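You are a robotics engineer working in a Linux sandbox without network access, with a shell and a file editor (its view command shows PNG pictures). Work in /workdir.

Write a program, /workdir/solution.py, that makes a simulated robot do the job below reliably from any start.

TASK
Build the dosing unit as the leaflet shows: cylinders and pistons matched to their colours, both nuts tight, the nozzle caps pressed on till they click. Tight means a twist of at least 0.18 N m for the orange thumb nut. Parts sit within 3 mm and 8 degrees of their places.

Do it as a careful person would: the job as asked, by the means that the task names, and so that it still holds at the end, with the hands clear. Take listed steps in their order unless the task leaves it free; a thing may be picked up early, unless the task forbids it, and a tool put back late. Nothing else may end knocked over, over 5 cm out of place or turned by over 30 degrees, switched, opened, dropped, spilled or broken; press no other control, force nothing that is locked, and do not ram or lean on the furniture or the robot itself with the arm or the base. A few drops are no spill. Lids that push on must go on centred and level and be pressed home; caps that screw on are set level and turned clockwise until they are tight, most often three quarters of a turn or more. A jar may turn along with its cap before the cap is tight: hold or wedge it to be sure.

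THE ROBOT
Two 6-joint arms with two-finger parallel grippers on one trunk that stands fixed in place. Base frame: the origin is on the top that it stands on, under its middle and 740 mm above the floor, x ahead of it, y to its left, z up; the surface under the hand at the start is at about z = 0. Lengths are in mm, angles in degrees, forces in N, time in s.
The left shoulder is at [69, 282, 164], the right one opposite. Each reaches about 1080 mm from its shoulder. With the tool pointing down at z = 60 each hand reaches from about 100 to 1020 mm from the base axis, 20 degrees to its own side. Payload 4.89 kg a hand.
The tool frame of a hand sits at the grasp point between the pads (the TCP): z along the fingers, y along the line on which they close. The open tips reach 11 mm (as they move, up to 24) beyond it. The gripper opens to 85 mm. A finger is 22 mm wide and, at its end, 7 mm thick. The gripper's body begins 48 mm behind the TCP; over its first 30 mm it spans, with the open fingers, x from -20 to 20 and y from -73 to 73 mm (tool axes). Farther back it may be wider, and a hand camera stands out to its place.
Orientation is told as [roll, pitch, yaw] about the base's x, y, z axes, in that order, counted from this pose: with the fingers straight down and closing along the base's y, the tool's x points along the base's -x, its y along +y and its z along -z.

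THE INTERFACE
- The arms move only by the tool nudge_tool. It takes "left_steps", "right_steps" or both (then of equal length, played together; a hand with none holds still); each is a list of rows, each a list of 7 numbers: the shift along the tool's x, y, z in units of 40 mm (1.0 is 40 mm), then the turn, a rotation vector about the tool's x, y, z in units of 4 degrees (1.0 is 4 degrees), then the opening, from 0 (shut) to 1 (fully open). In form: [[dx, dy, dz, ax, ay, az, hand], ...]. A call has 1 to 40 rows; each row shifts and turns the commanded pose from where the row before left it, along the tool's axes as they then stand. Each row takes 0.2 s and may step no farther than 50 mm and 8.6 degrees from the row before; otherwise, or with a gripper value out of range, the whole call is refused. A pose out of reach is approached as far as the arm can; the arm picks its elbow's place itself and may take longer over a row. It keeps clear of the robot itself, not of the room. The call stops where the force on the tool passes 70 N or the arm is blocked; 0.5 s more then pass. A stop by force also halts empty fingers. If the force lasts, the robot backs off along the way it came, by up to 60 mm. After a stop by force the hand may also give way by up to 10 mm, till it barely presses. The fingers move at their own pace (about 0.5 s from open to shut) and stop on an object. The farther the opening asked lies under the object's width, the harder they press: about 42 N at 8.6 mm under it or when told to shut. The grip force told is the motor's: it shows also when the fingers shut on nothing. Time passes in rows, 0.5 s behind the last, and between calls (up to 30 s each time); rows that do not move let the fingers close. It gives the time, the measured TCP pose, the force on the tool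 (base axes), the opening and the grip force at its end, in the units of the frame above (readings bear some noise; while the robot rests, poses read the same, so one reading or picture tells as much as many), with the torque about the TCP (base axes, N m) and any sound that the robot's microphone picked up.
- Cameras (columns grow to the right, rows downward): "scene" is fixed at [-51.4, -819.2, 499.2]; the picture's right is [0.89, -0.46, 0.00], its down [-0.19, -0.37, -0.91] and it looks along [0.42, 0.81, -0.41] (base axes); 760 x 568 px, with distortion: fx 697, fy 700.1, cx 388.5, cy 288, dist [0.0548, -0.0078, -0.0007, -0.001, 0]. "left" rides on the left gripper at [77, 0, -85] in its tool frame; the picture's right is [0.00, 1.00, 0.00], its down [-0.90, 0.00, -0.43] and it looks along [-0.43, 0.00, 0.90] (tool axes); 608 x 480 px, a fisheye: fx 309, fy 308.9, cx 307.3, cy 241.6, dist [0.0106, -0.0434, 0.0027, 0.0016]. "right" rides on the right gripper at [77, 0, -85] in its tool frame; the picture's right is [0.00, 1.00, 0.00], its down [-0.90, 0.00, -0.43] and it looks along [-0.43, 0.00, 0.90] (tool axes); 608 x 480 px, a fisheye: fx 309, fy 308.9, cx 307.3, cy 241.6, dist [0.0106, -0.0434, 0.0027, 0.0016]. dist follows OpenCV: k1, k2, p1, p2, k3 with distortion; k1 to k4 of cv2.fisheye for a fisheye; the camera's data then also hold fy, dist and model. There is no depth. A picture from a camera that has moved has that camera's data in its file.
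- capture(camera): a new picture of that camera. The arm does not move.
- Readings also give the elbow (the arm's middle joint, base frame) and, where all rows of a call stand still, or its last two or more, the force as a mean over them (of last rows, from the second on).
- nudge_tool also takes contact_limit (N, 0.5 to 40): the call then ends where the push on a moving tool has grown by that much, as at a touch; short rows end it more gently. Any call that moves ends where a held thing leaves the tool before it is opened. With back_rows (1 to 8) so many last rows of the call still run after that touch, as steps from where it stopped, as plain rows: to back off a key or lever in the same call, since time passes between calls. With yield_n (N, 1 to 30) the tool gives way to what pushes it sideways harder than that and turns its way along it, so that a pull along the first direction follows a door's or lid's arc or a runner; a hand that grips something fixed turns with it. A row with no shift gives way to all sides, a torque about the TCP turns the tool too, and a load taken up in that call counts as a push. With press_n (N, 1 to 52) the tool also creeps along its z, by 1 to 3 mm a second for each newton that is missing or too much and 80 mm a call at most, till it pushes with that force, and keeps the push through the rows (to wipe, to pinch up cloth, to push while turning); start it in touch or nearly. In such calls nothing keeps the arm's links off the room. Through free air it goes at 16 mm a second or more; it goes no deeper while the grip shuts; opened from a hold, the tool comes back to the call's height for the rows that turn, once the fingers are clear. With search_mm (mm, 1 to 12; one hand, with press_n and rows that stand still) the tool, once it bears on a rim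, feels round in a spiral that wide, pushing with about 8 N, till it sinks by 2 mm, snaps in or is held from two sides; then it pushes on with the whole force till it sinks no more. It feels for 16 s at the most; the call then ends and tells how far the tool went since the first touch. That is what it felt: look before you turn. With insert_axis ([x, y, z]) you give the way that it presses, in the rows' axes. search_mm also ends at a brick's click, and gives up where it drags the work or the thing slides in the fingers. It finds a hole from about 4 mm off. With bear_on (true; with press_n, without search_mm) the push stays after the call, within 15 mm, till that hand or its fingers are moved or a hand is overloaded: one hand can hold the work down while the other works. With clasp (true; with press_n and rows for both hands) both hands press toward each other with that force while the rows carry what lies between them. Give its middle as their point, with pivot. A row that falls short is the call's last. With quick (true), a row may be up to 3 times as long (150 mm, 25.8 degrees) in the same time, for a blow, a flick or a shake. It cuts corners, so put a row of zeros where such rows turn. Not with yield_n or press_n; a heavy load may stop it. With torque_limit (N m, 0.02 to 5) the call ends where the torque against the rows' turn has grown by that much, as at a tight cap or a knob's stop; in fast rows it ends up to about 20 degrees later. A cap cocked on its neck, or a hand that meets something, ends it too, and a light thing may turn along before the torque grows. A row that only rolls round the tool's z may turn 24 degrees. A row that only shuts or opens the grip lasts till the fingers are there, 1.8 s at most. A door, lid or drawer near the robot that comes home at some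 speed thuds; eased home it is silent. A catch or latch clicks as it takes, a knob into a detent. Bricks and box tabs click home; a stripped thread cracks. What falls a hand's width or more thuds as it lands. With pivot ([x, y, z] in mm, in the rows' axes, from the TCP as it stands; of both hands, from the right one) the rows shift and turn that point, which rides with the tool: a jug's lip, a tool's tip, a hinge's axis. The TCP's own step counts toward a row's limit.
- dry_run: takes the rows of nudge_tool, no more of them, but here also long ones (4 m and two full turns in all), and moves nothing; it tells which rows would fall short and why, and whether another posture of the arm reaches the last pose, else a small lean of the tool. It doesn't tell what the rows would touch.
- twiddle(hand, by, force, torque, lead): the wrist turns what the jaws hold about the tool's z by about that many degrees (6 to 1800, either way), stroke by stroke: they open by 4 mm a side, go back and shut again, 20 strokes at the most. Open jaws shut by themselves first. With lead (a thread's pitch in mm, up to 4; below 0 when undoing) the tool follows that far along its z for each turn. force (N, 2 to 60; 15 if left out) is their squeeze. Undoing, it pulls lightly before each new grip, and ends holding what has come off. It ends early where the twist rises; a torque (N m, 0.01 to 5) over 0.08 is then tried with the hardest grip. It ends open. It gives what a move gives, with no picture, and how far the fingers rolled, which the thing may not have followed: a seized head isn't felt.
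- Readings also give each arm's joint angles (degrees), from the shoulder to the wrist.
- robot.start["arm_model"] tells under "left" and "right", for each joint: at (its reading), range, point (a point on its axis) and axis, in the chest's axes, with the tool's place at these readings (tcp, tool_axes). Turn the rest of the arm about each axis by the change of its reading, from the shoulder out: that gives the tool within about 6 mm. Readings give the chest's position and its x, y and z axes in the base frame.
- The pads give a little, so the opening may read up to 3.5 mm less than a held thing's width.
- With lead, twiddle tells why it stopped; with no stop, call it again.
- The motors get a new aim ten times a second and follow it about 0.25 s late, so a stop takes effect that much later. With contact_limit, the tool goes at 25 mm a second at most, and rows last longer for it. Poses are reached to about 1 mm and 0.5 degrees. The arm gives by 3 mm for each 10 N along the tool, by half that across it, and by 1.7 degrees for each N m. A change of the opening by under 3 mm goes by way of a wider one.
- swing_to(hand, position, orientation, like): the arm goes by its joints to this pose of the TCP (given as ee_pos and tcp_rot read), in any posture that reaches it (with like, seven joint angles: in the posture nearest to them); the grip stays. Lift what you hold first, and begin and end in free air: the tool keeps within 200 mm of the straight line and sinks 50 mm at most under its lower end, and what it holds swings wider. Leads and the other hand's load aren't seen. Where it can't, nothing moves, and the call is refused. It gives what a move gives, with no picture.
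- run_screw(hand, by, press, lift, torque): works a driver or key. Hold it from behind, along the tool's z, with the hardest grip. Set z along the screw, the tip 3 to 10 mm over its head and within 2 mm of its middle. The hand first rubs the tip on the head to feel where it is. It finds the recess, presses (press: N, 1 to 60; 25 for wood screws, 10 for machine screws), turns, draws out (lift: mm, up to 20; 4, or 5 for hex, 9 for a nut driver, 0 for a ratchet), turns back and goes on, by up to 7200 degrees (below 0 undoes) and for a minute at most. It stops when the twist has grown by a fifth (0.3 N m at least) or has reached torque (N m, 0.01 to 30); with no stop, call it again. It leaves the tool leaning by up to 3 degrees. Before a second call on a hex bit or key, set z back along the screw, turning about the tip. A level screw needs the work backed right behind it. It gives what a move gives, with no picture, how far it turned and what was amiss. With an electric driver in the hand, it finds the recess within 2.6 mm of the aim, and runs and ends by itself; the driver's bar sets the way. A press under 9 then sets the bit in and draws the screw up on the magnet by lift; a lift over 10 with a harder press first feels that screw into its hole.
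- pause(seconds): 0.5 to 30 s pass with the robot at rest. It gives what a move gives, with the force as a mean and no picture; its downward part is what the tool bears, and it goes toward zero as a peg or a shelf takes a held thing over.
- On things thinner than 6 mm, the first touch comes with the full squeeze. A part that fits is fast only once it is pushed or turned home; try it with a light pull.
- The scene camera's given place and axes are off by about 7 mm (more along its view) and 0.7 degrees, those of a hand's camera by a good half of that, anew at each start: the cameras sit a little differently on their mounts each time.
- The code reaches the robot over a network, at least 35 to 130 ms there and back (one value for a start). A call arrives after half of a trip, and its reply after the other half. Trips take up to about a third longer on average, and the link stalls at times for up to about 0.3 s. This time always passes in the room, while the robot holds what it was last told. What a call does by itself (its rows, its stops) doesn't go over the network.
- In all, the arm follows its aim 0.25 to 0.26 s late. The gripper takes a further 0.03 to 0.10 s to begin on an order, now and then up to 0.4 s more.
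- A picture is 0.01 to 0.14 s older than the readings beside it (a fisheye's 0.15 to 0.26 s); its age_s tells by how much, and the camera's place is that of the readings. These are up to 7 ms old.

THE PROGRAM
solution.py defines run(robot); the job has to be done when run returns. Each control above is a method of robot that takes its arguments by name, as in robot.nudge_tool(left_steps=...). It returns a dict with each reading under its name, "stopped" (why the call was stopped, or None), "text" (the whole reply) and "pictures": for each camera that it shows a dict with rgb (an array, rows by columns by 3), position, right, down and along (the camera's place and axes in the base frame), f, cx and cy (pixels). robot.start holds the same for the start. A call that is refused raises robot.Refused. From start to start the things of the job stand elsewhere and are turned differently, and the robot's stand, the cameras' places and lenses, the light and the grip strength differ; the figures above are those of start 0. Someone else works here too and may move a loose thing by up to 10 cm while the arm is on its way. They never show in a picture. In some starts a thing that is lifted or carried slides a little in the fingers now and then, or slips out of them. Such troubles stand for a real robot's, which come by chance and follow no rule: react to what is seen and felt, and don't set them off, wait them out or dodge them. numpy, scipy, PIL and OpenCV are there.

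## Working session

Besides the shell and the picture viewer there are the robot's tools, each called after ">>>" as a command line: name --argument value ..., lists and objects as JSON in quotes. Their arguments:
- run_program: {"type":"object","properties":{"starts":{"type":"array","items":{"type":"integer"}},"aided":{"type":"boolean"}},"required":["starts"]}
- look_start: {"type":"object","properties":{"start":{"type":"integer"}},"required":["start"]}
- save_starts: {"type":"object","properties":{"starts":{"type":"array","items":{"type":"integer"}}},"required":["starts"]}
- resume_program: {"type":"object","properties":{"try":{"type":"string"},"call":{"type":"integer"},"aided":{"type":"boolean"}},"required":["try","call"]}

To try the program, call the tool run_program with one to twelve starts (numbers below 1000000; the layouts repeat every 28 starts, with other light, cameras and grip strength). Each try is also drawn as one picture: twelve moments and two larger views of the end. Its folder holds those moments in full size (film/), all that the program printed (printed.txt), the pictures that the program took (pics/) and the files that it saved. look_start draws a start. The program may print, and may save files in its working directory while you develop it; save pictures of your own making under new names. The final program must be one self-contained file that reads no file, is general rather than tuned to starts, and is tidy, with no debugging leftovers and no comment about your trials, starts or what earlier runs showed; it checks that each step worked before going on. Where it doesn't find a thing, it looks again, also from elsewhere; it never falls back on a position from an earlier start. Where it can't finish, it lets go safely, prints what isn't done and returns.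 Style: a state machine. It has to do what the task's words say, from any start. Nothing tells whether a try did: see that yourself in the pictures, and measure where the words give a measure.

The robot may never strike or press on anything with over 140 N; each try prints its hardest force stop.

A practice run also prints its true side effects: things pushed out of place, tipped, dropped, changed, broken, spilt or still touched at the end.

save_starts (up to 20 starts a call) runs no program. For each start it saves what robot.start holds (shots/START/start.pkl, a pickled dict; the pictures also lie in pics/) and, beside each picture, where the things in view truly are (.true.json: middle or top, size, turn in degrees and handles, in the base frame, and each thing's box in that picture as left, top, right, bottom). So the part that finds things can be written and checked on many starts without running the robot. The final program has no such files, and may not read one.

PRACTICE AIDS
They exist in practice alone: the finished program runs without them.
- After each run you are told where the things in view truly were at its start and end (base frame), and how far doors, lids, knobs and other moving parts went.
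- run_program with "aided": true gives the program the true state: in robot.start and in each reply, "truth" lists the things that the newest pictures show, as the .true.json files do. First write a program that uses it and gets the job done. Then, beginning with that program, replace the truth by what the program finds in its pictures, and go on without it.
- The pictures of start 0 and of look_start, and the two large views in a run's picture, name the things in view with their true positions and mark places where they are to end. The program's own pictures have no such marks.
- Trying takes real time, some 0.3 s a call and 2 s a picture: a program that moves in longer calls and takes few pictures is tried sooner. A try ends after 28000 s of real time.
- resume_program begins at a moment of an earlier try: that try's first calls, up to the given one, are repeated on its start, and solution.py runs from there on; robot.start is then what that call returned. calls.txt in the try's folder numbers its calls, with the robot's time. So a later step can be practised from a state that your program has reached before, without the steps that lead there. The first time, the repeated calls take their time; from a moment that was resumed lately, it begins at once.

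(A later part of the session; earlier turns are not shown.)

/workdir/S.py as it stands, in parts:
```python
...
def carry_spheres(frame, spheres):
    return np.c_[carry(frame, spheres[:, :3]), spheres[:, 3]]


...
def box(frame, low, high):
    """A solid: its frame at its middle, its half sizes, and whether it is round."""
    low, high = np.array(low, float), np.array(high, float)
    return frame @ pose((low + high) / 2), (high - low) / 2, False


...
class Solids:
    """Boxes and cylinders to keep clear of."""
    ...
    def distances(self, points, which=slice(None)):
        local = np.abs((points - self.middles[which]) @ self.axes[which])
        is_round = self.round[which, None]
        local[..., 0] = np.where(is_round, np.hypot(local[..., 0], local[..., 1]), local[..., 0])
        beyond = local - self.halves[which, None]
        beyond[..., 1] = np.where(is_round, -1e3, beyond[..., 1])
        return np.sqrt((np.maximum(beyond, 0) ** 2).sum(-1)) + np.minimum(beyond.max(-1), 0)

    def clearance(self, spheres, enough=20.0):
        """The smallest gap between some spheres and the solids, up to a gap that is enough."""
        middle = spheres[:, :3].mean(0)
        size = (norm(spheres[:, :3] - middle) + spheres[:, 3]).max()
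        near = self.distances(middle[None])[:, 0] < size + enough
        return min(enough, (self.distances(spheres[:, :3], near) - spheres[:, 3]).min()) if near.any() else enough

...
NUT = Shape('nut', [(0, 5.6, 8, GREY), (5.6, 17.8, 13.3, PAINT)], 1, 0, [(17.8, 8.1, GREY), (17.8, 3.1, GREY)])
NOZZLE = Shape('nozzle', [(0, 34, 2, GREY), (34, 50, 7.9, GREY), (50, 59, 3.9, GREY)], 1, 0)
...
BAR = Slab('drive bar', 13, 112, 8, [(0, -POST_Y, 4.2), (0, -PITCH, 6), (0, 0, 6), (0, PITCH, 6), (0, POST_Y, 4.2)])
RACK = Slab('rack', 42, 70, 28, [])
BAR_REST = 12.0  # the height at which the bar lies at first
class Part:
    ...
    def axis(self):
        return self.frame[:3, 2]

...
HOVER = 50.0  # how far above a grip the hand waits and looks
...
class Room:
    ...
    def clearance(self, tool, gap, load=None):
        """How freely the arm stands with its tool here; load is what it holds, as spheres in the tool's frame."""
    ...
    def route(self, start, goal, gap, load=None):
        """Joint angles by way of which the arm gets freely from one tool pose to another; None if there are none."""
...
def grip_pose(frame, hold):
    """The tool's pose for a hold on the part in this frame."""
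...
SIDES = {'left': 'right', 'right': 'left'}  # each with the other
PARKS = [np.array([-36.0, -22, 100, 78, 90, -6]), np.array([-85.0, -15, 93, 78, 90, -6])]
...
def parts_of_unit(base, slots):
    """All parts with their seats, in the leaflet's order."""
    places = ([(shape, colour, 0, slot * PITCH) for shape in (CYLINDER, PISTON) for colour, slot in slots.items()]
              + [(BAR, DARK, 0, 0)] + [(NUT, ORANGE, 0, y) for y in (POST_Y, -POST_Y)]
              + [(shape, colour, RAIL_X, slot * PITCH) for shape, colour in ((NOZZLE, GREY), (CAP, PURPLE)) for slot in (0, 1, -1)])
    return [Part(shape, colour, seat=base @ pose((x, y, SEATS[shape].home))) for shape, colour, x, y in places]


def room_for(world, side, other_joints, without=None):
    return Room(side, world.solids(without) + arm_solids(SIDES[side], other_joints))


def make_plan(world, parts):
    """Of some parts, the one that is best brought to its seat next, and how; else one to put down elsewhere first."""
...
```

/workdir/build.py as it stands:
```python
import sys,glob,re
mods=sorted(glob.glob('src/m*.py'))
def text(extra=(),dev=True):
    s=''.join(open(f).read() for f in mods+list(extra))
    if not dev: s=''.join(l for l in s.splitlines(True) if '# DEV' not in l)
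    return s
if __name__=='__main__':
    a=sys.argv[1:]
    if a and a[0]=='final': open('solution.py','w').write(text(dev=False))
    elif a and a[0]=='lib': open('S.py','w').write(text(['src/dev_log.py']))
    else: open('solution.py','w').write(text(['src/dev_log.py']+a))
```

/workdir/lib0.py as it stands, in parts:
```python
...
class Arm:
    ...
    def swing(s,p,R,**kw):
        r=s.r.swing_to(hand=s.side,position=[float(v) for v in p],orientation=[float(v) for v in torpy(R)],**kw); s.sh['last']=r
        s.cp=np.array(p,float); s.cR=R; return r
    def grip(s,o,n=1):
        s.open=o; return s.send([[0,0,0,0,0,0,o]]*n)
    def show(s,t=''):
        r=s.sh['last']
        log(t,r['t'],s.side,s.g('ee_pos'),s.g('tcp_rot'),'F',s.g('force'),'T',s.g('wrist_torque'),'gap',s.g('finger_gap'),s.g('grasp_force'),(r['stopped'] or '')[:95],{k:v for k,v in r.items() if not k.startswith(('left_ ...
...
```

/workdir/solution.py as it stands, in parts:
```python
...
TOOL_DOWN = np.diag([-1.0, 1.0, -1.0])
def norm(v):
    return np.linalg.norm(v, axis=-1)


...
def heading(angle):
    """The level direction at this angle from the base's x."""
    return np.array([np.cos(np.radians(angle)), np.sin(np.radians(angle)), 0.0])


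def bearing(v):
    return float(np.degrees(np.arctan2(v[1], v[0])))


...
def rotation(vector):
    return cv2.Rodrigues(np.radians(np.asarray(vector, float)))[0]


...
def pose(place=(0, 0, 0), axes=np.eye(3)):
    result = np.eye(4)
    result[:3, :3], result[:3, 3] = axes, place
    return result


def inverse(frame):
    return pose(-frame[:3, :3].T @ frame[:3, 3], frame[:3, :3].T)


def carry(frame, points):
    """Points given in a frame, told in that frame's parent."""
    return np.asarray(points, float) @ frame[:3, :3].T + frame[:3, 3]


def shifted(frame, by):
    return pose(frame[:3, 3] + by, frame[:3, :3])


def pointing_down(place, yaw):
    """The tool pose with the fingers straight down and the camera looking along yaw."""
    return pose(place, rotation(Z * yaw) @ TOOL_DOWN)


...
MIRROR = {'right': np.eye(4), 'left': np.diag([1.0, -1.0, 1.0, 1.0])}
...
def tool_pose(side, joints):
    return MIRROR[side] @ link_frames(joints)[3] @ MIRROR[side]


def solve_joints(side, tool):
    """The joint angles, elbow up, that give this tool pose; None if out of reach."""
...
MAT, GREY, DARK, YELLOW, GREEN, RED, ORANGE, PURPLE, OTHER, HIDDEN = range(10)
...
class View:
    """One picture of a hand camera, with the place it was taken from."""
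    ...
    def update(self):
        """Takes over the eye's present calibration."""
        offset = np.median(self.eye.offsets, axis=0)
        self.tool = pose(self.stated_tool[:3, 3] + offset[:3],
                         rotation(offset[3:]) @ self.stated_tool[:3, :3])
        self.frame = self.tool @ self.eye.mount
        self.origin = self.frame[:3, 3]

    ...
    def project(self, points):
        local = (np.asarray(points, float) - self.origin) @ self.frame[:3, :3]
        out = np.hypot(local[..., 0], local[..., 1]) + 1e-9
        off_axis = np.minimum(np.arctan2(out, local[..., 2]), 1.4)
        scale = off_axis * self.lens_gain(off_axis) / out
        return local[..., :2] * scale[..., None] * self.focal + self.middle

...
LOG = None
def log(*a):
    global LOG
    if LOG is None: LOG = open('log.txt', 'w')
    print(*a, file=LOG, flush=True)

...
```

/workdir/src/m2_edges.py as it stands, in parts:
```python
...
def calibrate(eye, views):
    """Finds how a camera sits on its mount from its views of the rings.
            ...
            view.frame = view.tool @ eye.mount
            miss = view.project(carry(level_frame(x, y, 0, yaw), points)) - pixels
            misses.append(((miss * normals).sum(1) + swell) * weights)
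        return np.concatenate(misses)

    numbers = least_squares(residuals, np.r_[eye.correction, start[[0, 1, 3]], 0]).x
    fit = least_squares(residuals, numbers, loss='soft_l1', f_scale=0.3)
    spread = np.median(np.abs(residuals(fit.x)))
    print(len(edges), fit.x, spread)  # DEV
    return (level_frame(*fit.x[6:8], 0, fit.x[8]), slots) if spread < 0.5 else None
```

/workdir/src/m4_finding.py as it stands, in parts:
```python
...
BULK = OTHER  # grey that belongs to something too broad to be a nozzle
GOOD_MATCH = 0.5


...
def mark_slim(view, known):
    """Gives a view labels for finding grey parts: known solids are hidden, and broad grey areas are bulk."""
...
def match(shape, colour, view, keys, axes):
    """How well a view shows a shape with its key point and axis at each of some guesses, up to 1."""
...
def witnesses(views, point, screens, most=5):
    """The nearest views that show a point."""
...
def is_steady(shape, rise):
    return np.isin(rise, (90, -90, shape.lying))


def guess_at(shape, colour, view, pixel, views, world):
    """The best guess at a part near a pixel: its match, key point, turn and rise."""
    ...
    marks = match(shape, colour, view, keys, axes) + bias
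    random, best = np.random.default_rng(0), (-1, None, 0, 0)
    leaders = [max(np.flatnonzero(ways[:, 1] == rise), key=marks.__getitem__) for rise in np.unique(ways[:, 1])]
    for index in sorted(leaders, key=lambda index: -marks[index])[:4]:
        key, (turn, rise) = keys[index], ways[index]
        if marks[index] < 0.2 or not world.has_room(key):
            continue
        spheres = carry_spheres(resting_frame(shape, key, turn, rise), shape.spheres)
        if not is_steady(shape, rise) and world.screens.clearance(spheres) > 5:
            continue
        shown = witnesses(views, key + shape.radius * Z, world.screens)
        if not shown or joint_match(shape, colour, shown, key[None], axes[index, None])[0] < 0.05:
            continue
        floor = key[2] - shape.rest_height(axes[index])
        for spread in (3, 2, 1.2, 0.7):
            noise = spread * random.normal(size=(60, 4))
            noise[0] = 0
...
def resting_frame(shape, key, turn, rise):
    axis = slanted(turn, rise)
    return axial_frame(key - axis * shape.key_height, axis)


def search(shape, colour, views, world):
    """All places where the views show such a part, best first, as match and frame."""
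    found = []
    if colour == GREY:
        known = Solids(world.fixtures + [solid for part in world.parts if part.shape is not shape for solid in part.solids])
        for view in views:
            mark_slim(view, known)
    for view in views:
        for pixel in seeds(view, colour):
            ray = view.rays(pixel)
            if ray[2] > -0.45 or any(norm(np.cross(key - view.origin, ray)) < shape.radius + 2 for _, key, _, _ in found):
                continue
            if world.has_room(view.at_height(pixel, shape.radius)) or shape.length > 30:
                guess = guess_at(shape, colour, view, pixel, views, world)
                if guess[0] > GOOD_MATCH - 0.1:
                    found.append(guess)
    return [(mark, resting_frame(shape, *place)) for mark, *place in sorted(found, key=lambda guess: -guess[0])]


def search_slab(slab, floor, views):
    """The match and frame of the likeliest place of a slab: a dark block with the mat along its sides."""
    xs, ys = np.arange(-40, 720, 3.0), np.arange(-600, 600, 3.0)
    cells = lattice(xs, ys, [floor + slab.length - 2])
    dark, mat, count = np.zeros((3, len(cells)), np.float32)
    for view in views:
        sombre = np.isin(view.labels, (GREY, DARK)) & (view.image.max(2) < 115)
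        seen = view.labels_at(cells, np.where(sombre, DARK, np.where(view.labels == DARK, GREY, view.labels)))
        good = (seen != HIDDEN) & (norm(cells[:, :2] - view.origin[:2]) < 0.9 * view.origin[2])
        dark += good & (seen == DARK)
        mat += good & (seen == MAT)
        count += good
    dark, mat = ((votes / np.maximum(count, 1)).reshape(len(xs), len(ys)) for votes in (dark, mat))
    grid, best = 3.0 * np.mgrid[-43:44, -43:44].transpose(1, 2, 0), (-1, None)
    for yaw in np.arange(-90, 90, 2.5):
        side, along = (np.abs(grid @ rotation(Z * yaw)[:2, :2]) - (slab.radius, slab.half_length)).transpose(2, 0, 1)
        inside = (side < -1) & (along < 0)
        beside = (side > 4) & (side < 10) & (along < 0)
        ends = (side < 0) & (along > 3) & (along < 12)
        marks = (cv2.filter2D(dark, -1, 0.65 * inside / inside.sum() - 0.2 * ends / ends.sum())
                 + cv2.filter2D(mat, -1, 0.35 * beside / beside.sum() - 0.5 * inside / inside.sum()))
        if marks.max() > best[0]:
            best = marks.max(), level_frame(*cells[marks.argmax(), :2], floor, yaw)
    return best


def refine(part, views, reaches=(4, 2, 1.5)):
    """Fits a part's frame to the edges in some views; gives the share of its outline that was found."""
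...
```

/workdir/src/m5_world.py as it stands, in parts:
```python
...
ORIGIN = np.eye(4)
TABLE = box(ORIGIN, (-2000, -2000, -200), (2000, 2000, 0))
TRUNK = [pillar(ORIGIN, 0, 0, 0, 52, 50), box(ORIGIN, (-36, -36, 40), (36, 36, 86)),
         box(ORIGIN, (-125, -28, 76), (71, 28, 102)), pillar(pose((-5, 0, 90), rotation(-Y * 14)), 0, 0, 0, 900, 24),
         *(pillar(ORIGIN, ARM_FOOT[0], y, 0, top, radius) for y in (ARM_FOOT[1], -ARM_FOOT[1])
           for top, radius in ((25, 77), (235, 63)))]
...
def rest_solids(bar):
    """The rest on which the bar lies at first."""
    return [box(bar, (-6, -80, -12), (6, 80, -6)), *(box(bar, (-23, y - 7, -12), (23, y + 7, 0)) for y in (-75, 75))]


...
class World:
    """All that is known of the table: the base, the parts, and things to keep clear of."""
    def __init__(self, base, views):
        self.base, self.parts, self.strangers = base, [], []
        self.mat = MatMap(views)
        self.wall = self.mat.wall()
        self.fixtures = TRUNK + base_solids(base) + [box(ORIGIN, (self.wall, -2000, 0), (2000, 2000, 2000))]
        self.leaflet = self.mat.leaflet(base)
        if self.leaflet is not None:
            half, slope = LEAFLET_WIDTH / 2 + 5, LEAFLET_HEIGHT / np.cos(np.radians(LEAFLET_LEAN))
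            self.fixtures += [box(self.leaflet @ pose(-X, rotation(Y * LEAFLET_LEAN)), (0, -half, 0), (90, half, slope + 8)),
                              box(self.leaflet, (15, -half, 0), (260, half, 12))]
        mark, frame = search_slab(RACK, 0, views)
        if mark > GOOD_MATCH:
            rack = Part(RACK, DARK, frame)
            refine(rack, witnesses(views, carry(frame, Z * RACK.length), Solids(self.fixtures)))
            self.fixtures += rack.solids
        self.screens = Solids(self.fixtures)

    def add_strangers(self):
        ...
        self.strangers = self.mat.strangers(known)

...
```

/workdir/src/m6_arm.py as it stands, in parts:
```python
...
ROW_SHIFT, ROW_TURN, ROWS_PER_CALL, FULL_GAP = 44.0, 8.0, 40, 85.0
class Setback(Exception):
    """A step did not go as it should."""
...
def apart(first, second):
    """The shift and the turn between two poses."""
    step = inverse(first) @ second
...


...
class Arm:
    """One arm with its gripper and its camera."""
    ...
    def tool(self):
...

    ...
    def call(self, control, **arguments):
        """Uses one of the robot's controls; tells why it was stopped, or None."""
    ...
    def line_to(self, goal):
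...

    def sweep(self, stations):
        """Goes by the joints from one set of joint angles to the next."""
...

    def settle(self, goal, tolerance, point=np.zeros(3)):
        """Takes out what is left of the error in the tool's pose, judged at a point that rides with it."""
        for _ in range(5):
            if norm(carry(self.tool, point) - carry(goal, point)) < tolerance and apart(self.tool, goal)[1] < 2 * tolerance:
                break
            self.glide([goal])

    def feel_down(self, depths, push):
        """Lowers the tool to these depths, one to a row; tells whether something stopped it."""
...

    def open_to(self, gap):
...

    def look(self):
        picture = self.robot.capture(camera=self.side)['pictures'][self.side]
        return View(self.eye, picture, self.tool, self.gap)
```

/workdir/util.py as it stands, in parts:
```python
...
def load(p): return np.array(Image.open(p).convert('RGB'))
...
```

View /workdir/start0/pics/000_scene.png

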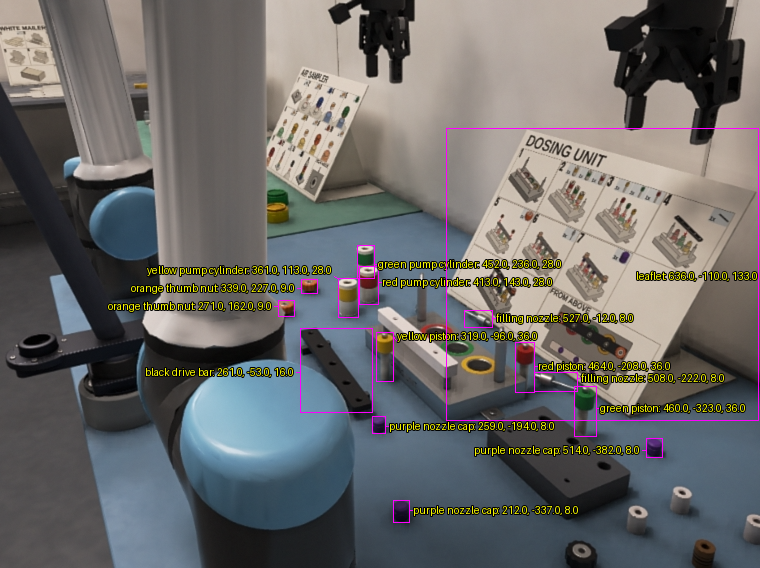

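```bash
cd /workdir && python3 - <<'E'
import re
p='src/m4_finding.py'; s=open(p).read()
s=s.replace('''def search_slab(slab, floor, views):
    """The match and frame of the likeliest place of a slab: a dark block with the mat along its sides."""
    xs, ys = np.arange(-40, 720, 3.0), np.arange(-600, 600, 3.0)''','''def search_slab(slab, floor, views, wall):
    """The match and frame of the likeliest place of a slab: a dark block with the mat along its sides."""
    xs, ys = np.arange(-40, wall - 40, 3.0), np.arange(-600, 600, 3.0)''')
s=s.replace('''            if ray[2] > -0.45 or any(norm(np.cross(key - view.origin, ray)) < shape.radius + 2 for _, key, _, _ in found):
                continue''','''            beside = [mark for mark, key, _, _ in found if norm(np.cross(key - view.origin, ray)) < shape.radius + 2]
            if ray[2] > -0.45 or len(beside) > 3 or max(beside, default=0) > SURE_MATCH:
                continue''')
s=s.replace("GOOD_MATCH = 0.5\n","GOOD_MATCH, SURE_MATCH = 0.5, 0.85\n")
s=s.replace("if not is_steady(shape, rise) and world.screens.clearance(spheres) > 5:","if not is_steady(shape, rise) and world.props.clearance(spheres) > 5:")
open(p,'w').write(s)
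p='src/m5_world.py'; s=open(p).read()
s=s.replace("search_slab(RACK, 0, views)","search_slab(RACK, 0, views, self.wall)")
s=s.replace("""        self.screens = Solids(self.fixtures)
""","""        self.screens, self.props = Solids(self.fixtures), Solids(self.fixtures[len(TRUNK):])
""")
s=s.replace("TABLE = box(ORIGIN, (-2000, -2000, -200), (2000, 2000, 0))\n","")
open(p,'w').write(s)
E
cat > src/m8_job.py <<'E'


# ---------------------------------------------------------------- the job

OUTLOOKS = [((330, -370, 330), 0), ((470, -340, 330), 0), ((470, -110, 330), 0), ((290, -90, 330), 0),
            ((210, -150, 330), -120)]  # of the right arm: place and yaw
RING_LOOKS = [((0, 0, 240), -90, 0), ((0, 0, 150), -90, 0), ((-10, 0, 140), 0, 0), ((0, 0, 150), 90, 0),
              ((-80, 0, 190), 0, 30)]  # from the middle ring: place, yaw and tilt
SECOND_LOOKS = [np.array(shift) for shift in ((0.0, 0, 0), (-35, 30, 10), (25, -35, 20))]
NUDGES = [np.zeros(3)] + [size * heading(turn) for size, step in ((1, 90), (2, 60)) for turn in range(0, 360, step)]
MOST_TRIES = 8
NUT_TWIST, THREAD_PITCH = 0.3, 1.0


def mirrored(side, frame):
    return MIRROR[side] @ frame @ MIRROR[side]


def centred(grip, hold):
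    """A part's frame in the tool's, once the closing fingers have drawn it square between them."""
    square = rotation(np.degrees(np.cross(grip[:3, :3] @ hold.axes[:, 1], Y))) @ grip[:3, :3]
    return pose(carry(grip, hold.point) * [1, 0, 1] - square @ hold.point, square)


def probing(travel):
    """Depths for a way down that is slow at its start and its end."""
    depths = [0.0]
    while depths[-1] < travel:
        depths.append(min(travel, depths[-1] + (3 if 7 < depths[-1] < travel - 7 else 1)))
    return depths[1:] + [travel]


class Job:
    """The state machine: each state is a method that gives the next state, and the last gives None."""

    def __init__(self, robot):
        readings = dict(robot.start)
        self.arms = {side: Arm(robot, side, readings) for side in SIDES}
        self.world = self.plan = None
        self.grip = None  # the frame of the held part in the tool's
        self.lost_at = None  # where a part was last seen that is now missing
        self.false_leads = []

    def run(self):
        state = self.survey
        while state:
            try:
                state = state()
            except Setback as setback:
                print(f'{state.__name__}: {setback}')
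                state = self.finish if state in (self.survey, self.recover) else self.recover

    # ------------------------------------------------------------ what several states share

    @property
    def arm(self):
        return self.arms[self.plan.side]

    @property
    def part(self):
        return self.plan.part

    def room(self, arm, without=None):
        other = self.arms[SIDES[arm.side]]
        return room_for(self.world, arm.side, solve_joints(other.side, other.tool, slack=180), without)

    def travel(self, arm, goal, load=None):
        """Takes an arm to a tool pose, clear of all that is known."""
        spheres = None if load is None else carry_spheres(self.grip, load.shape.spheres)
        stations = self.room(arm, load).route(arm.tool, goal, arm.gap, spheres)
        if stations is None:
            raise Setback(f'there is no free way for the {arm.side} arm')
        arm.sweep(stations)

    def make_way(self, side, park):
        """Parks the arm that is not on this side."""
        other = self.arms[SIDES[side]]
        goal = tool_pose(other.side, park)
        if apart(other.tool, goal)[0] > 10:
            self.travel(other, goal)

    def take_stock(self, views):
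        """Gives a frame to each missing part that the views show."""
        world, leads = self.world, {}
        for part in sorted(world.parts, key=lambda part: part.shape is NOZZLE):
            if part.frame is not None:
                continue
            kind = part.shape, part.colour
            if kind not in leads:
                leads[kind] = [search_slab(BAR, BAR_REST, views, world.wall)] if part.shape is BAR else search(*kind, views, world)
            taken = Solids(world.fixtures[:1] + [solid for other in world.parts for solid in other.solids])
            for mark, frame in leads[kind]:
                key = carry(frame, Z * part.shape.key_height)
                if (mark > GOOD_MATCH and taken.distances(key[None]).min() > 0.6 * part.shape.radius
                        and all(norm(key - lead) > 15 for lead in self.false_leads)):
                    part.frame = frame
                    refine(part, witnesses(views, key + Z * part.shape.radius, world.screens))
                    break

    # ------------------------------------------------------------ the states

    def survey(self):
        """Looks the table over with both hands, finds the base and calibrates the cameras on its rings."""
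        for arm in self.arms.values():
            arm.line_to(shifted(arm.tool, Z * (400 - arm.tool[2, 3])))
            arm.swing(tool_pose(arm.side, PARKS[0]))
        views, units = [], []
        for arm in self.arms.values():
            own, found = [], None
            for shift in SECOND_LOOKS:
                own += [arm.look_from(mirrored(arm.side, pointing_down(place + shift, yaw))) for place, yaw in OUTLOOKS]
                rings = [numbers for numbers, _ in filter(None, map(find_rings, own))]
                if rings:
                    centre = pose(np.median(rings, axis=0)[:3])
                    for place, yaw, tilt in RING_LOOKS + [((-80, 0, 330), 0, 0)]:
                        look = pose(place + shift / 3, rotation(Z * yaw) @ rotation(-Y * tilt) @ TOOL_DOWN)
                        own.append(arm.look_from(centre @ mirrored(arm.side, look)))
                    found = calibrate(arm.eye, own)
                if found:
                    break
            arm.swing(tool_pose(arm.side, PARKS[0]))
            if not found:
                raise Setback('the base and its three rings were not found')
            arm.base = found[0]
            views += own
        for view in views:
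            view.update()
        self.world = World(found[0], views)
        self.world.parts = parts_of_unit(*found)
        self.take_stock(views)
        for part in self.world.parts:
            if part.shape is BAR and part.frame is not None:
                self.world.fixtures += rest_solids(part.frame)
        self.world.add_strangers()
        return self.choose

    def choose(self):
        """Picks a part of the leaflet's present step, and plans how to move it."""
        waiting = [part for part in self.world.parts if not part.seated]
        if not waiting:
            return self.finish
        step = [part for part in waiting if part.shape is waiting[0].shape]
        if any(part.tries >= MOST_TRIES for part in step):
            return self.finish
        known = [part for part in step if part.frame is not None]
        if self.lost_at is not None or not known:
            return self.find
        self.plan = make_plan(self.world, known)
        if self.plan is None:
            print(f'no grip was found for the {known[0]}')
            known[0].tries += 2
            self.lost_at, known[0].frame = known[0].key, None
            return self.find
        self.part.tries += 1
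        return self.approach

    def find(self):
        """Looks for missing parts: round the place where one was last seen, then all over the table."""
        waiting = [part for part in self.world.parts if not part.seated]
        wanted = [part for part in waiting if part.shape is waiting[0].shape and part.frame is None]
        tours = [[(side, mirrored(side, pointing_down(place + shift, yaw))) for side in SIDES for place, yaw in OUTLOOKS]
                 for shift in SECOND_LOOKS]
        if self.lost_at is not None:
            x, y, _ = self.lost_at
            side = 'left' if y > 0 else 'right'
            tours.insert(0, [(side, pointing_down((np.clip(x, 220, 480) + dx, y + dy, 260), yaw))
                             for dx, dy, yaw in ((0, -60, 40), (0, 60, -40), (-40, 0, 0))])
            self.lost_at = None
        views = []
        for tour in tours:
            for side, goal in tour:
                arm = self.arms[side]
                self.make_way(side, PARKS[0])
                if self.room(arm).clearance(goal, arm.gap) > 10:
                    self.travel(arm, goal)
                    views.append(arm.look())
            self.take_stock(views)
            if all(part.frame is not None for part in wanted):
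                return self.choose
        print(f'the {wanted[0]} was not found')
        return self.finish

    def approach(self):
        """Brings the hand over the part, and makes sure that it lies as it was thought to."""
        arm, part, plan = self.arm, self.part, self.plan
        self.make_way(plan.side, plan.park)
        arm.opening = plan.pick_gap / FULL_GAP
        hover = shifted(grip_pose(part.frame @ plan.turn, plan.hold), Z * HOVER)
        self.travel(arm, hover)
        view = arm.look()
        if not recheck(part, view, self.world):
            print(f'the {part} is not where it was seen')
            self.lost_at, part.frame = part.key, None
            return self.find
        shift, turn = apart(hover, shifted(grip_pose(part.frame @ plan.turn, plan.hold), Z * HOVER))
        return self.choose if shift > 6 or turn > 12 else self.grasp

    def grasp(self):
        """Lowers the fingers round the part and shuts them."""
        arm, part, plan = self.arm, self.part, self.plan
        goal = grip_pose(part.frame @ plan.turn, plan.hold)
        above = shifted(goal, Z * (HOVER - 15))
        arm.line_to(above)
        arm.settle(above, 0.8)
        depth = arm.tool[2, 3] - goal[2, 3]
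        if arm.feel_down(np.r_[np.linspace(0, depth, 9)[1:], depth], 5) and arm.tool[2, 3] > goal[2, 3] + 2:
            raise Setback(f'the fingers met something on their way down to the {part}')
        arm.settle(goal, 0.6)
        arm.look()  # DEV
        arm.open_to(0)
        if abs(arm.gap - plan.hold.width) > 3.5:
            raise Setback(f'the fingers shut to {arm.gap:.0f} mm instead of holding the {part}')
        self.grip = centred(inverse(arm.tool) @ part.frame @ plan.turn, plan.hold)
        arm.look()  # DEV
        return self.transfer

    def transfer(self):
        """Carries the part over its target."""
        arm, target = self.arm, self.plan.target
        arm.line_to(shifted(arm.tool, Z * HOVER))
        arm.look()  # DEV
        self.travel(arm, shifted(target.frame, Z * (target.mouth + 25 - target.frame[2, 3])) @ inverse(self.grip), self.part)
        arm.look()  # DEV
        return self.insert

    def insert(self):
        """Lowers the part into its place; where it meets a rim, tries again a little to the side."""
        arm, part, plan, target = self.arm, self.part, self.plan, self.plan.target
        home = target.frame[2, 3]
        for nudge in NUDGES:
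            goal = shifted(target.frame, nudge + Z * (target.mouth + 3 - home)) @ inverse(self.grip)
            arm.line_to(goal)
            arm.settle(goal, 0.3, self.grip[:3, 3])
            arm.look()  # DEV
            height = (arm.tool @ self.grip)[2, 3] - home
            arm.feel_down(probing(height - (plan.lift or -2)), target.push)
            height = (arm.tool @ self.grip)[2, 3] - home
            log('insert', part, 'nudge', nudge, 'height', round(height, 1), 'lift', plan.lift, arm.heard)  # DEV
            if height < plan.lift + (7 if part.shape is NUT else 2.5):
                seated = norm(target.frame[:3, 3] - part.seat[:3, 3]) < 1
                return self.tighten if seated and part.shape is NUT else self.release
            arm.line_to(shifted(arm.tool, Z * (goal[2, 3] - arm.tool[2, 3])))
        raise Setback(f'the {part} does not go into its place')

    def tighten(self):
        """Runs the nut down its stud till the twist rises."""
        arm = self.arm
        arm.look()  # DEV
        for _ in range(3):
            stopped = arm.call('twiddle', hand=arm.side, by=1800, force=15, torque=NUT_TWIST, lead=THREAD_PITCH)
            arm.opening = arm.gap / FULL_GAP
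            if stopped:
                break
        if not stopped or 'torque asked' not in stopped:
            raise Setback(f'the nut did not get tight: {stopped or "it keeps turning"}')
        return self.release

    def release(self):
        """Lets go, draws back and looks whether the part stays where it belongs."""
        arm, part, plan = self.arm, self.part, self.plan
        arm.look()  # DEV
        arm.open_to(plan.place_gap)
        self.grip, part.frame = None, plan.target.frame
        arm.line_to(shifted(arm.tool, Z * HOVER))
        arm.look()
        part.seated = norm(part.frame[:3, 3] - part.seat[:3, 3]) < 1
        return self.choose

    def recover(self):
        """After a setback: lets go, draws back and forgets where the part was."""
        if self.plan is None:
            return self.finish
        arm, part = self.arm, self.part
        arm.look()  # DEV
        self.lost_at = part.key if self.grip is None and part.frame is not None else arm.tool[:3, 3]
        arm.open_to(self.plan.pick_gap)
        self.grip, part.frame = None, None
        part.tries += 1
        arm.line_to(shifted(arm.tool, Z * HOVER))
        return self.choose

    def finish(self):
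        """Takes both hands away and tells what is not done."""
        try:
            for side in SIDES if self.world else ():
                self.make_way(side, PARKS[0])
        except Setback as setback:
            print(setback)
        missing = [str(part) for part in self.world.parts if not part.seated] if self.world else ['all parts']
        print('Not done: ' + ', '.join(missing) if missing else 'The dosing unit is built.')
        return None


def run(robot):
    Job(robot).run()
E
python3 - <<'E'
p='/workdir/src/m6_arm.py'; s=open(p).read()
s=s.replace('''    def settle(self''','''    def swing(self, goal):
        """Goes by the joints straight to a tool pose, high over the table."""
        stations = [solve_joints(self.side, tool, slack=4) for tool in (self.tool, goal)]
        if any(joints is None for joints in stations):
            raise Setback(f'a pose is out of the {self.side} arm\\'s reach')
        self.sweep(stations)

    def settle(self''')
s=s.replace('''        return View(self.eye, picture, self.tool, self.gap)
''','''        return View(self.eye, picture, self.tool, self.gap)

    def look_from(self, goal):
        self.swing(goal)
        return self.look()
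''')
open(p,'w').write(s)
p='/workdir/src/m4_finding.py'; s=open(p).read()
s+='''

def recheck(part, view, world):
    """Corrects a loose part's frame by a close view; tells whether the part is there."""
    shape = part.shape
    if shape is BAR:
        return refine(part, [view], (8, 4, 2, 1.5)) > 0.4
    if part.colour == GREY:
        mark_slim(view, Solids(world.fixtures + [solid for other in world.parts if other is not part for solid in other.solids]))
    share = refine(part, [view], (6, 3, 1.5))
    mark = match(shape, part.colour, view, part.key[None], part.axis[None])[0]
    log('recheck', part, round(mark, 2), round(share, 2), part.key, part.axis)  # DEV
    if mark < SURE_MATCH:
        other_mark, *place = guess_at(shape, part.colour, view, view.project(part.key), [view], world)
        if other_mark > mark + 0.15:
            mark, part.frame = other_mark, resting_frame(shape, *place)
            share = refine(part, [view])
            log('   other', round(mark, 2), round(share, 2), part.key, part.axis)  # DEV
    return mark > GOOD_MATCH
'''
open(p,'w').write(s)
E
cat > src/dev_job.py <<'E'


DEV = dict(state='', job=None, n=0, pics=0)
def _wrap_state(name):
    f = getattr(Job, name)
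    def g(self):
        DEV['state'], DEV['job'] = name, self
        r = self.arms['left'].readings; t = time.process_time()
        try:
            out = f(self)
        except Setback as e:
            log(f'!! SETBACK in {name}: {e}'); raise
        finally:
            if time.process_time() - t > 8: log(f'   ({name} took {time.process_time() - t:.0f}s cpu)')
        if name == 'survey':
            log('base', self.world.base[:3, 3], bearing(self.world.base[:3, 0]), 'wall', self.world.wall, 'strangers', len(self.world.strangers))
            for p in self.world.parts: log('  ', p, None if p.frame is None else (p.key, p.axis))
        if name == 'choose' and out == self.approach:
            p = self.plan; h = p.hold
            log(f'== t{r["t"]:.0f} call {DEV["n"]} {p.part} {p.part.key} {p.side} c{p.cost:.0f} slant', 'F' if h.depth < 0 else 'N' if h.width < 5 else round(np.degrees(np.arctan2(h.axes[2, 0], -h.axes[2, 2]))), f'g{p.pick_gap - h.width:.0f}/{p.place_gap - h.width:.0f} lift {p.lift} to', p.target.frame[:3, 3])
        if name in ('find', 'recover', 'finish'): log(f'** {name} done t{r["t"]:.0f} call {DEV["n"]}')
        return out
    g.__name__ = name
    setattr(Job, name, g)
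for _n in [n for n, f in vars(Job).items() if callable(f) and f.__code__.co_argcount == 1 and n not in ('run',) and not n.startswith('_')]: _wrap_state(_n)
_call = Arm.call
def _dev_call(self, control, **kw):
    s = _call(self, control, **kw); DEV['n'] += 1; r = self.readings
    if 'calls' not in LOG: LOG['calls'] = open('moves.txt', 'w')
    print(DEV['n'], DEV['state'], control, self.side, len(kw.get(self.side + '_steps', [])), 't', r['t'], r[self.side + '_ee_pos'], r[self.side + '_tcp_rot'], 'F', r[self.side + '_force'], 'M', r[self.side + '_wrist_torque'], 'gap', self.gap, r[self.side + '_grasp_force'], self.heard, s or '', file=LOG['calls'], flush=True)
    if control == 'twiddle' or (s and DEV['state'] not in ('insert',)): log('   ', control, s, r[self.side + '_ee_pos'], self.gap, self.heard)
    return s
Arm.call = _dev_call
def _dev_look(self):
    r = self.robot.capture(camera=self.side); DEV['n'] += 1; DEV['pics'] += 1
    job = DEV['job']; plan = job.plan
    if 'meta' not in LOG: LOG['meta'] = open('meta.jsonl', 'w')
    L = lambda a: None if a is None else np.round(a, 4).tolist()
    m = dict(tag=DEV['state'], call=DEV['n'], side=self.side, tool=self.tool.tolist(), gap=self.gap, t=self.readings['t'], truth=r.get('truth'), correction=L(self.eye.correction), grip=L(job.grip))
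    if plan: m.update(part=job.world.parts.index(plan.part), name=str(plan.part), frame=L(plan.part.frame), target=L(plan.target.frame), point=L(plan.hold.point), haxes=L(plan.hold.axes), width=plan.hold.width, lift=float(plan.lift),
                      parts=[(L(p.frame), bool(p.seated)) for p in job.world.parts])
    print(json.dumps(m), file=LOG['meta'], flush=True)
    return View(self.eye, r['pictures'][self.side], self.tool, self.gap)
Arm.look = _dev_look
_print = print
def print(*a, **k):
    _print(*a, **k)
    if not k and 'f' in LOG: _print('PRINT', *a, file=LOG['f'], flush=True)
E
sed -i 's/    print(len(edges), fit.x, spread)  # DEV/    log(len(edges), fit.x, spread)  # DEV/' src/m2_edges.py
python3 build.py src/dev_job.py && python3 -c "import solution" && python3 -m pyflakes solution.py 2>/dev/null | head; cat runs/012_start2802/calls.txt | head -8; ls runs/012_start2802 runs/012_start2802/pics | head -50
```

```text
1 1.4 s nudge_tool
2 3.2 s nudge_tool
3 4.4 s nudge_tool
4 8.2 s nudge_tool
5 10.0 s nudge_tool
6 10.1 s capture
7 11.9 s nudge_tool
8 12.0 s capture
runs/012_start2802:
calls.txt
film
film.png
log.txt
meta.jsonl
pics
printed.txt
solution.py

runs/012_start2802/pics:
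000_left.json
000_left.png
000_right.json
000_right.png
000_scene.json
000_scene.png
007_left.json
007_left.png
009_left.json
009_left.png
012_left.json
012_left.png
014_left.json
014_left.png
017_left.json
017_left.png
019_left.json
019_left.png
021_left.json
021_left.png
024_left.json
024_left.png
026_left.json
026_left.png
029_left.json
029_left.png
034_right.json
034_right.png
036_right.json
036_right.png
039_right.json
039_right.png
041_right.json
041_right.png
044_right.json
044_right.png
046_right.json
046_right.png
048_right.json
```

>>> run_program --starts '[2800,2801,2803]' --aided true

```text
start 2800: the program ran to its end; ended at 1224 s after 628 calls; force stops 0; side effects: none; picture: runs/013_start2800/film.png
truly, at the start (base frame, mm): red pump cylinder middle [413.0, 143.0, 28.0], turned 10.0 degrees; red piston middle [464.0, -208.0, 36.0], turned -49.0 degrees; filling nozzle middle [470.0, 68.0, 8.0], turned -32.0 degrees; green pump cylinder middle [452.0, 236.0, 28.0], turned -98.0 degrees; green piston middle [460.0, -323.0, 36.0], turned -48.0 degrees; filling nozzle middle [508.0, -222.0, 8.0], turned -155.0 degrees; yellow pump cylinder middle [361.0, 113.0, 28.0], turned 168.0 degrees; yellow piston middle [319.0, -96.0, 36.0], turned -144.0 degrees; filling nozzle middle [527.0, -12.0, 8.0], turned 11.0 degrees; black drive bar middle [261.0, -53.0, 16.0], turned -94.0 degrees; purple nozzle cap middle [212.0, -337.0, 8.0], turned -159.0 degrees; purple nozzle cap middle [514.0, -382.0, 8.0], turned -43.0 degrees; purple nozzle cap middle [259.0, -194.0, 8.0], turned -135.0 degrees; orange thumb nut middle [271.0, 162.0, 9.0], turned 87.0 degrees; orange thumb nut middle [339.0, 227.0, 9.0], turned -152.0 degrees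; leaflet middle [636.0, -110.0, 133.0], turned -90.0 degrees
truly, at the end (base frame, mm): red pump cylinder middle [425.0, -57.0, 40.0], turned -20.0 degrees; red piston middle [425.0, -57.0, 58.0], turned -20.0 degrees; filling nozzle middle [357.0, -56.0, 62.0], turned 145.0 degrees; green pump cylinder middle [426.0, -110.0, 40.0], turned -146.0 degrees; green piston middle [426.0, -110.0, 58.0], turned -19.0 degrees; filling nozzle middle [357.0, -110.0, 62.0], turned 33.0 degrees; yellow pump cylinder middle [425.0, -163.0, 40.0], turned 151.0 degrees; yellow piston middle [425.0, -164.0, 58.0], turned -144.0 degrees; filling nozzle middle [358.0, -164.0, 62.0], turned 113.0 degrees; black drive bar middle [425.0, -110.0, 91.0], turned -90.0 degrees; purple nozzle cap middle [357.0, -56.0, 90.0], turned -144.0 degrees; purple nozzle cap middle [358.0, -164.0, 90.0], turned -13.0 degrees; purple nozzle cap middle [357.0, -110.0, 90.0], turned -120.0 degrees; orange thumb nut middle [425.0, -12.0, 104.0], turned -13.0 degrees; orange thumb nut middle [425.0, -208.0, 104.0], turned 106.0 degrees; worn roller middle [427.0, -520.0, 11.0], turned 90.0 degrees
solution.py:1304: RuntimeWarning: Mean of empty slice.
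  on_pad = PAD[np.abs(heights - heights.min() - max(1, min(hold.depth, point[2] - 1.8))) < 0.6].mean(0)
  ret = um.true_divide(
the nozzle is not where it was seen
The dosing unit is built.

start 2801: the program ran to its end; ended at 373 s after 238 calls; force stops 0; side effects: none; picture: runs/013_start2801/film.png
truly, at the start (base frame, mm): red pump cylinder middle [484.0, 164.0, 28.0], turned -69.0 degrees; red piston middle [496.0, -188.0, 36.0], turned -127.0 degrees; filling nozzle middle [305.0, -34.0, 8.0], turned -157.0 degrees; green pump cylinder middle [324.0, 251.0, 28.0], turned 124.0 degrees; green piston middle [484.0, -295.0, 36.0], turned -91.0 degrees; filling nozzle middle [205.0, 69.0, 8.0], turned 67.0 degrees; yellow pump cylinder middle [398.0, 105.0, 28.0], turned 73.0 degrees; yellow piston middle [494.0, 44.0, 36.0], turned -138.0 degrees; filling nozzle middle [492.0, -88.0, 8.0], turned -163.0 degrees; black drive bar middle [275.0, -13.0, 16.0], turned -86.0 degrees; purple nozzle cap middle [132.0, -193.0, 8.0], turned 10.0 degrees; purple nozzle cap middle [306.0, -204.0, 8.0], turned 112.0 degrees; purple nozzle cap middle [218.0, -208.0, 8.0], turned 176.0 degrees; orange thumb nut middle [598.0, 192.0, 9.0], turned 77.0 degrees; orange thumb nut middle [478.0, 259.0, 9.0], turned 129.0 degrees; leaflet middle [636.0, -60.0, 133.0], turned -90.0 degrees
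truly, at the end (base frame, mm): red pump cylinder middle [426.0, -6.0, 40.0], turned -99.0 degrees; red piston middle [426.0, -6.0, 58.0], turned -114.0 degrees; filling nozzle middle [305.0, -34.0, 8.0], turned -157.0 degrees; green pump cylinder middle [425.0, -61.0, 40.0], turned 79.0 degrees; green piston middle [425.0, -60.0, 58.0], turned -61.0 degrees; filling nozzle middle [205.0, 69.0, 8.0], turned 67.0 degrees; yellow pump cylinder middle [425.0, -114.0, 40.0], turned 59.0 degrees; yellow piston middle [425.0, -114.0, 58.0], turned -151.0 degrees; filling nozzle middle [492.0, -88.0, 8.0], turned -163.0 degrees; black drive bar middle [275.0, -13.0, 16.0], turned -86.0 degrees; purple nozzle cap middle [132.0, -193.0, 8.0], turned 10.0 degrees; purple nozzle cap middle [306.0, -204.0, 8.0], turned 112.0 degrees; purple nozzle cap middle [218.0, -208.0, 8.0], turned 176.0 degrees; orange thumb nut middle [598.0, 192.0, 9.0], turned 77.0 degrees; orange thumb nut middle [478.0, 259.0, 9.0], turned 129.0 degrees; worn roller middle [427.0, -470.0, 11.0], turned 90.0 degrees
grasp: the fingers met something on their way down to the drive bar
grasp: the fingers met something on their way down to the drive bar
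grasp: the fingers met something on their way down to the drive bar
grasp: the fingers met something on their way down to the drive bar
Not done: drive bar, nut, nut, nozzle, nozzle, nozzle, cap, cap, cap

start 2803: the program ran to its end; ended at 1219 s after 636 calls; force stops 0; side effects: none; picture: runs/013_start2803/film.png
truly, at the start (base frame, mm): red pump cylinder middle [339.0, 61.0, 28.0], turned 57.0 degrees; red piston middle [488.0, -173.0, 36.0], turned -32.0 degrees; filling nozzle middle [502.0, -315.0, 8.0], turned -46.0 degrees; green pump cylinder middle [208.0, -130.0, 28.0], turned 79.0 degrees; green piston middle [281.0, -269.0, 36.0], turned -86.0 degrees; filling nozzle middle [501.0, -451.0, 8.0], turned 98.0 degrees; yellow pump cylinder middle [313.0, 188.0, 28.0], turned 49.0 degrees; yellow piston middle [444.0, -283.0, 36.0], turned -48.0 degrees; filling nozzle middle [179.0, -290.0, 8.0], turned -43.0 degrees; black drive bar middle [271.0, -83.0, 16.0], turned -96.0 degrees; purple nozzle cap middle [250.0, -359.0, 8.0], turned 110.0 degrees; purple nozzle cap middle [490.0, -405.0, 8.0], turned -103.0 degrees; purple nozzle cap middle [291.0, -423.0, 8.0], turned 55.0 degrees; orange thumb nut middle [433.0, 44.0, 9.0], turned 179.0 degrees; orange thumb nut middle [430.0, 112.0, 9.0], turned 10.0 degrees; grey parts block middle [397.0, -400.0, 14.0], turned -90.0 degrees
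truly, at the end (base frame, mm): red pump cylinder middle [425.0, -106.0, 40.0], turned 45.0 degrees; red piston middle [425.0, -106.0, 58.0], turned -18.0 degrees; filling nozzle middle [357.0, -160.0, 62.0], turned 56.0 degrees; green pump cylinder middle [425.0, -160.0, 40.0], turned 63.0 degrees; green piston middle [425.0, -160.0, 58.0], turned -87.0 degrees; filling nozzle middle [357.0, -106.0, 62.0], turned 37.0 degrees; yellow pump cylinder middle [425.0, -214.0, 40.0], turned 19.0 degrees; yellow piston middle [425.0, -215.0, 58.0], turned -2.0 degrees; filling nozzle middle [357.0, -214.0, 62.0], turned -24.0 degrees; black drive bar middle [425.0, -160.0, 91.0], turned -90.0 degrees; purple nozzle cap middle [250.0, -359.0, 8.0], turned 110.0 degrees; purple nozzle cap middle [358.0, -161.0, 94.0], turned -73.0 degrees; purple nozzle cap middle [291.0, -423.0, 8.0], turned 55.0 degrees; orange thumb nut middle [425.0, -62.0, 104.0], turned 94.0 degrees; orange thumb nut middle [425.0, -258.0, 104.0], turned -74.0 degrees; roller middle [407.0, -510.0, 11.0], turned 90.0 degrees
the nozzle is not where it was seen
insert: the cap does not go into its place
the cap was not found
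Not done: cap, cap, cap
```

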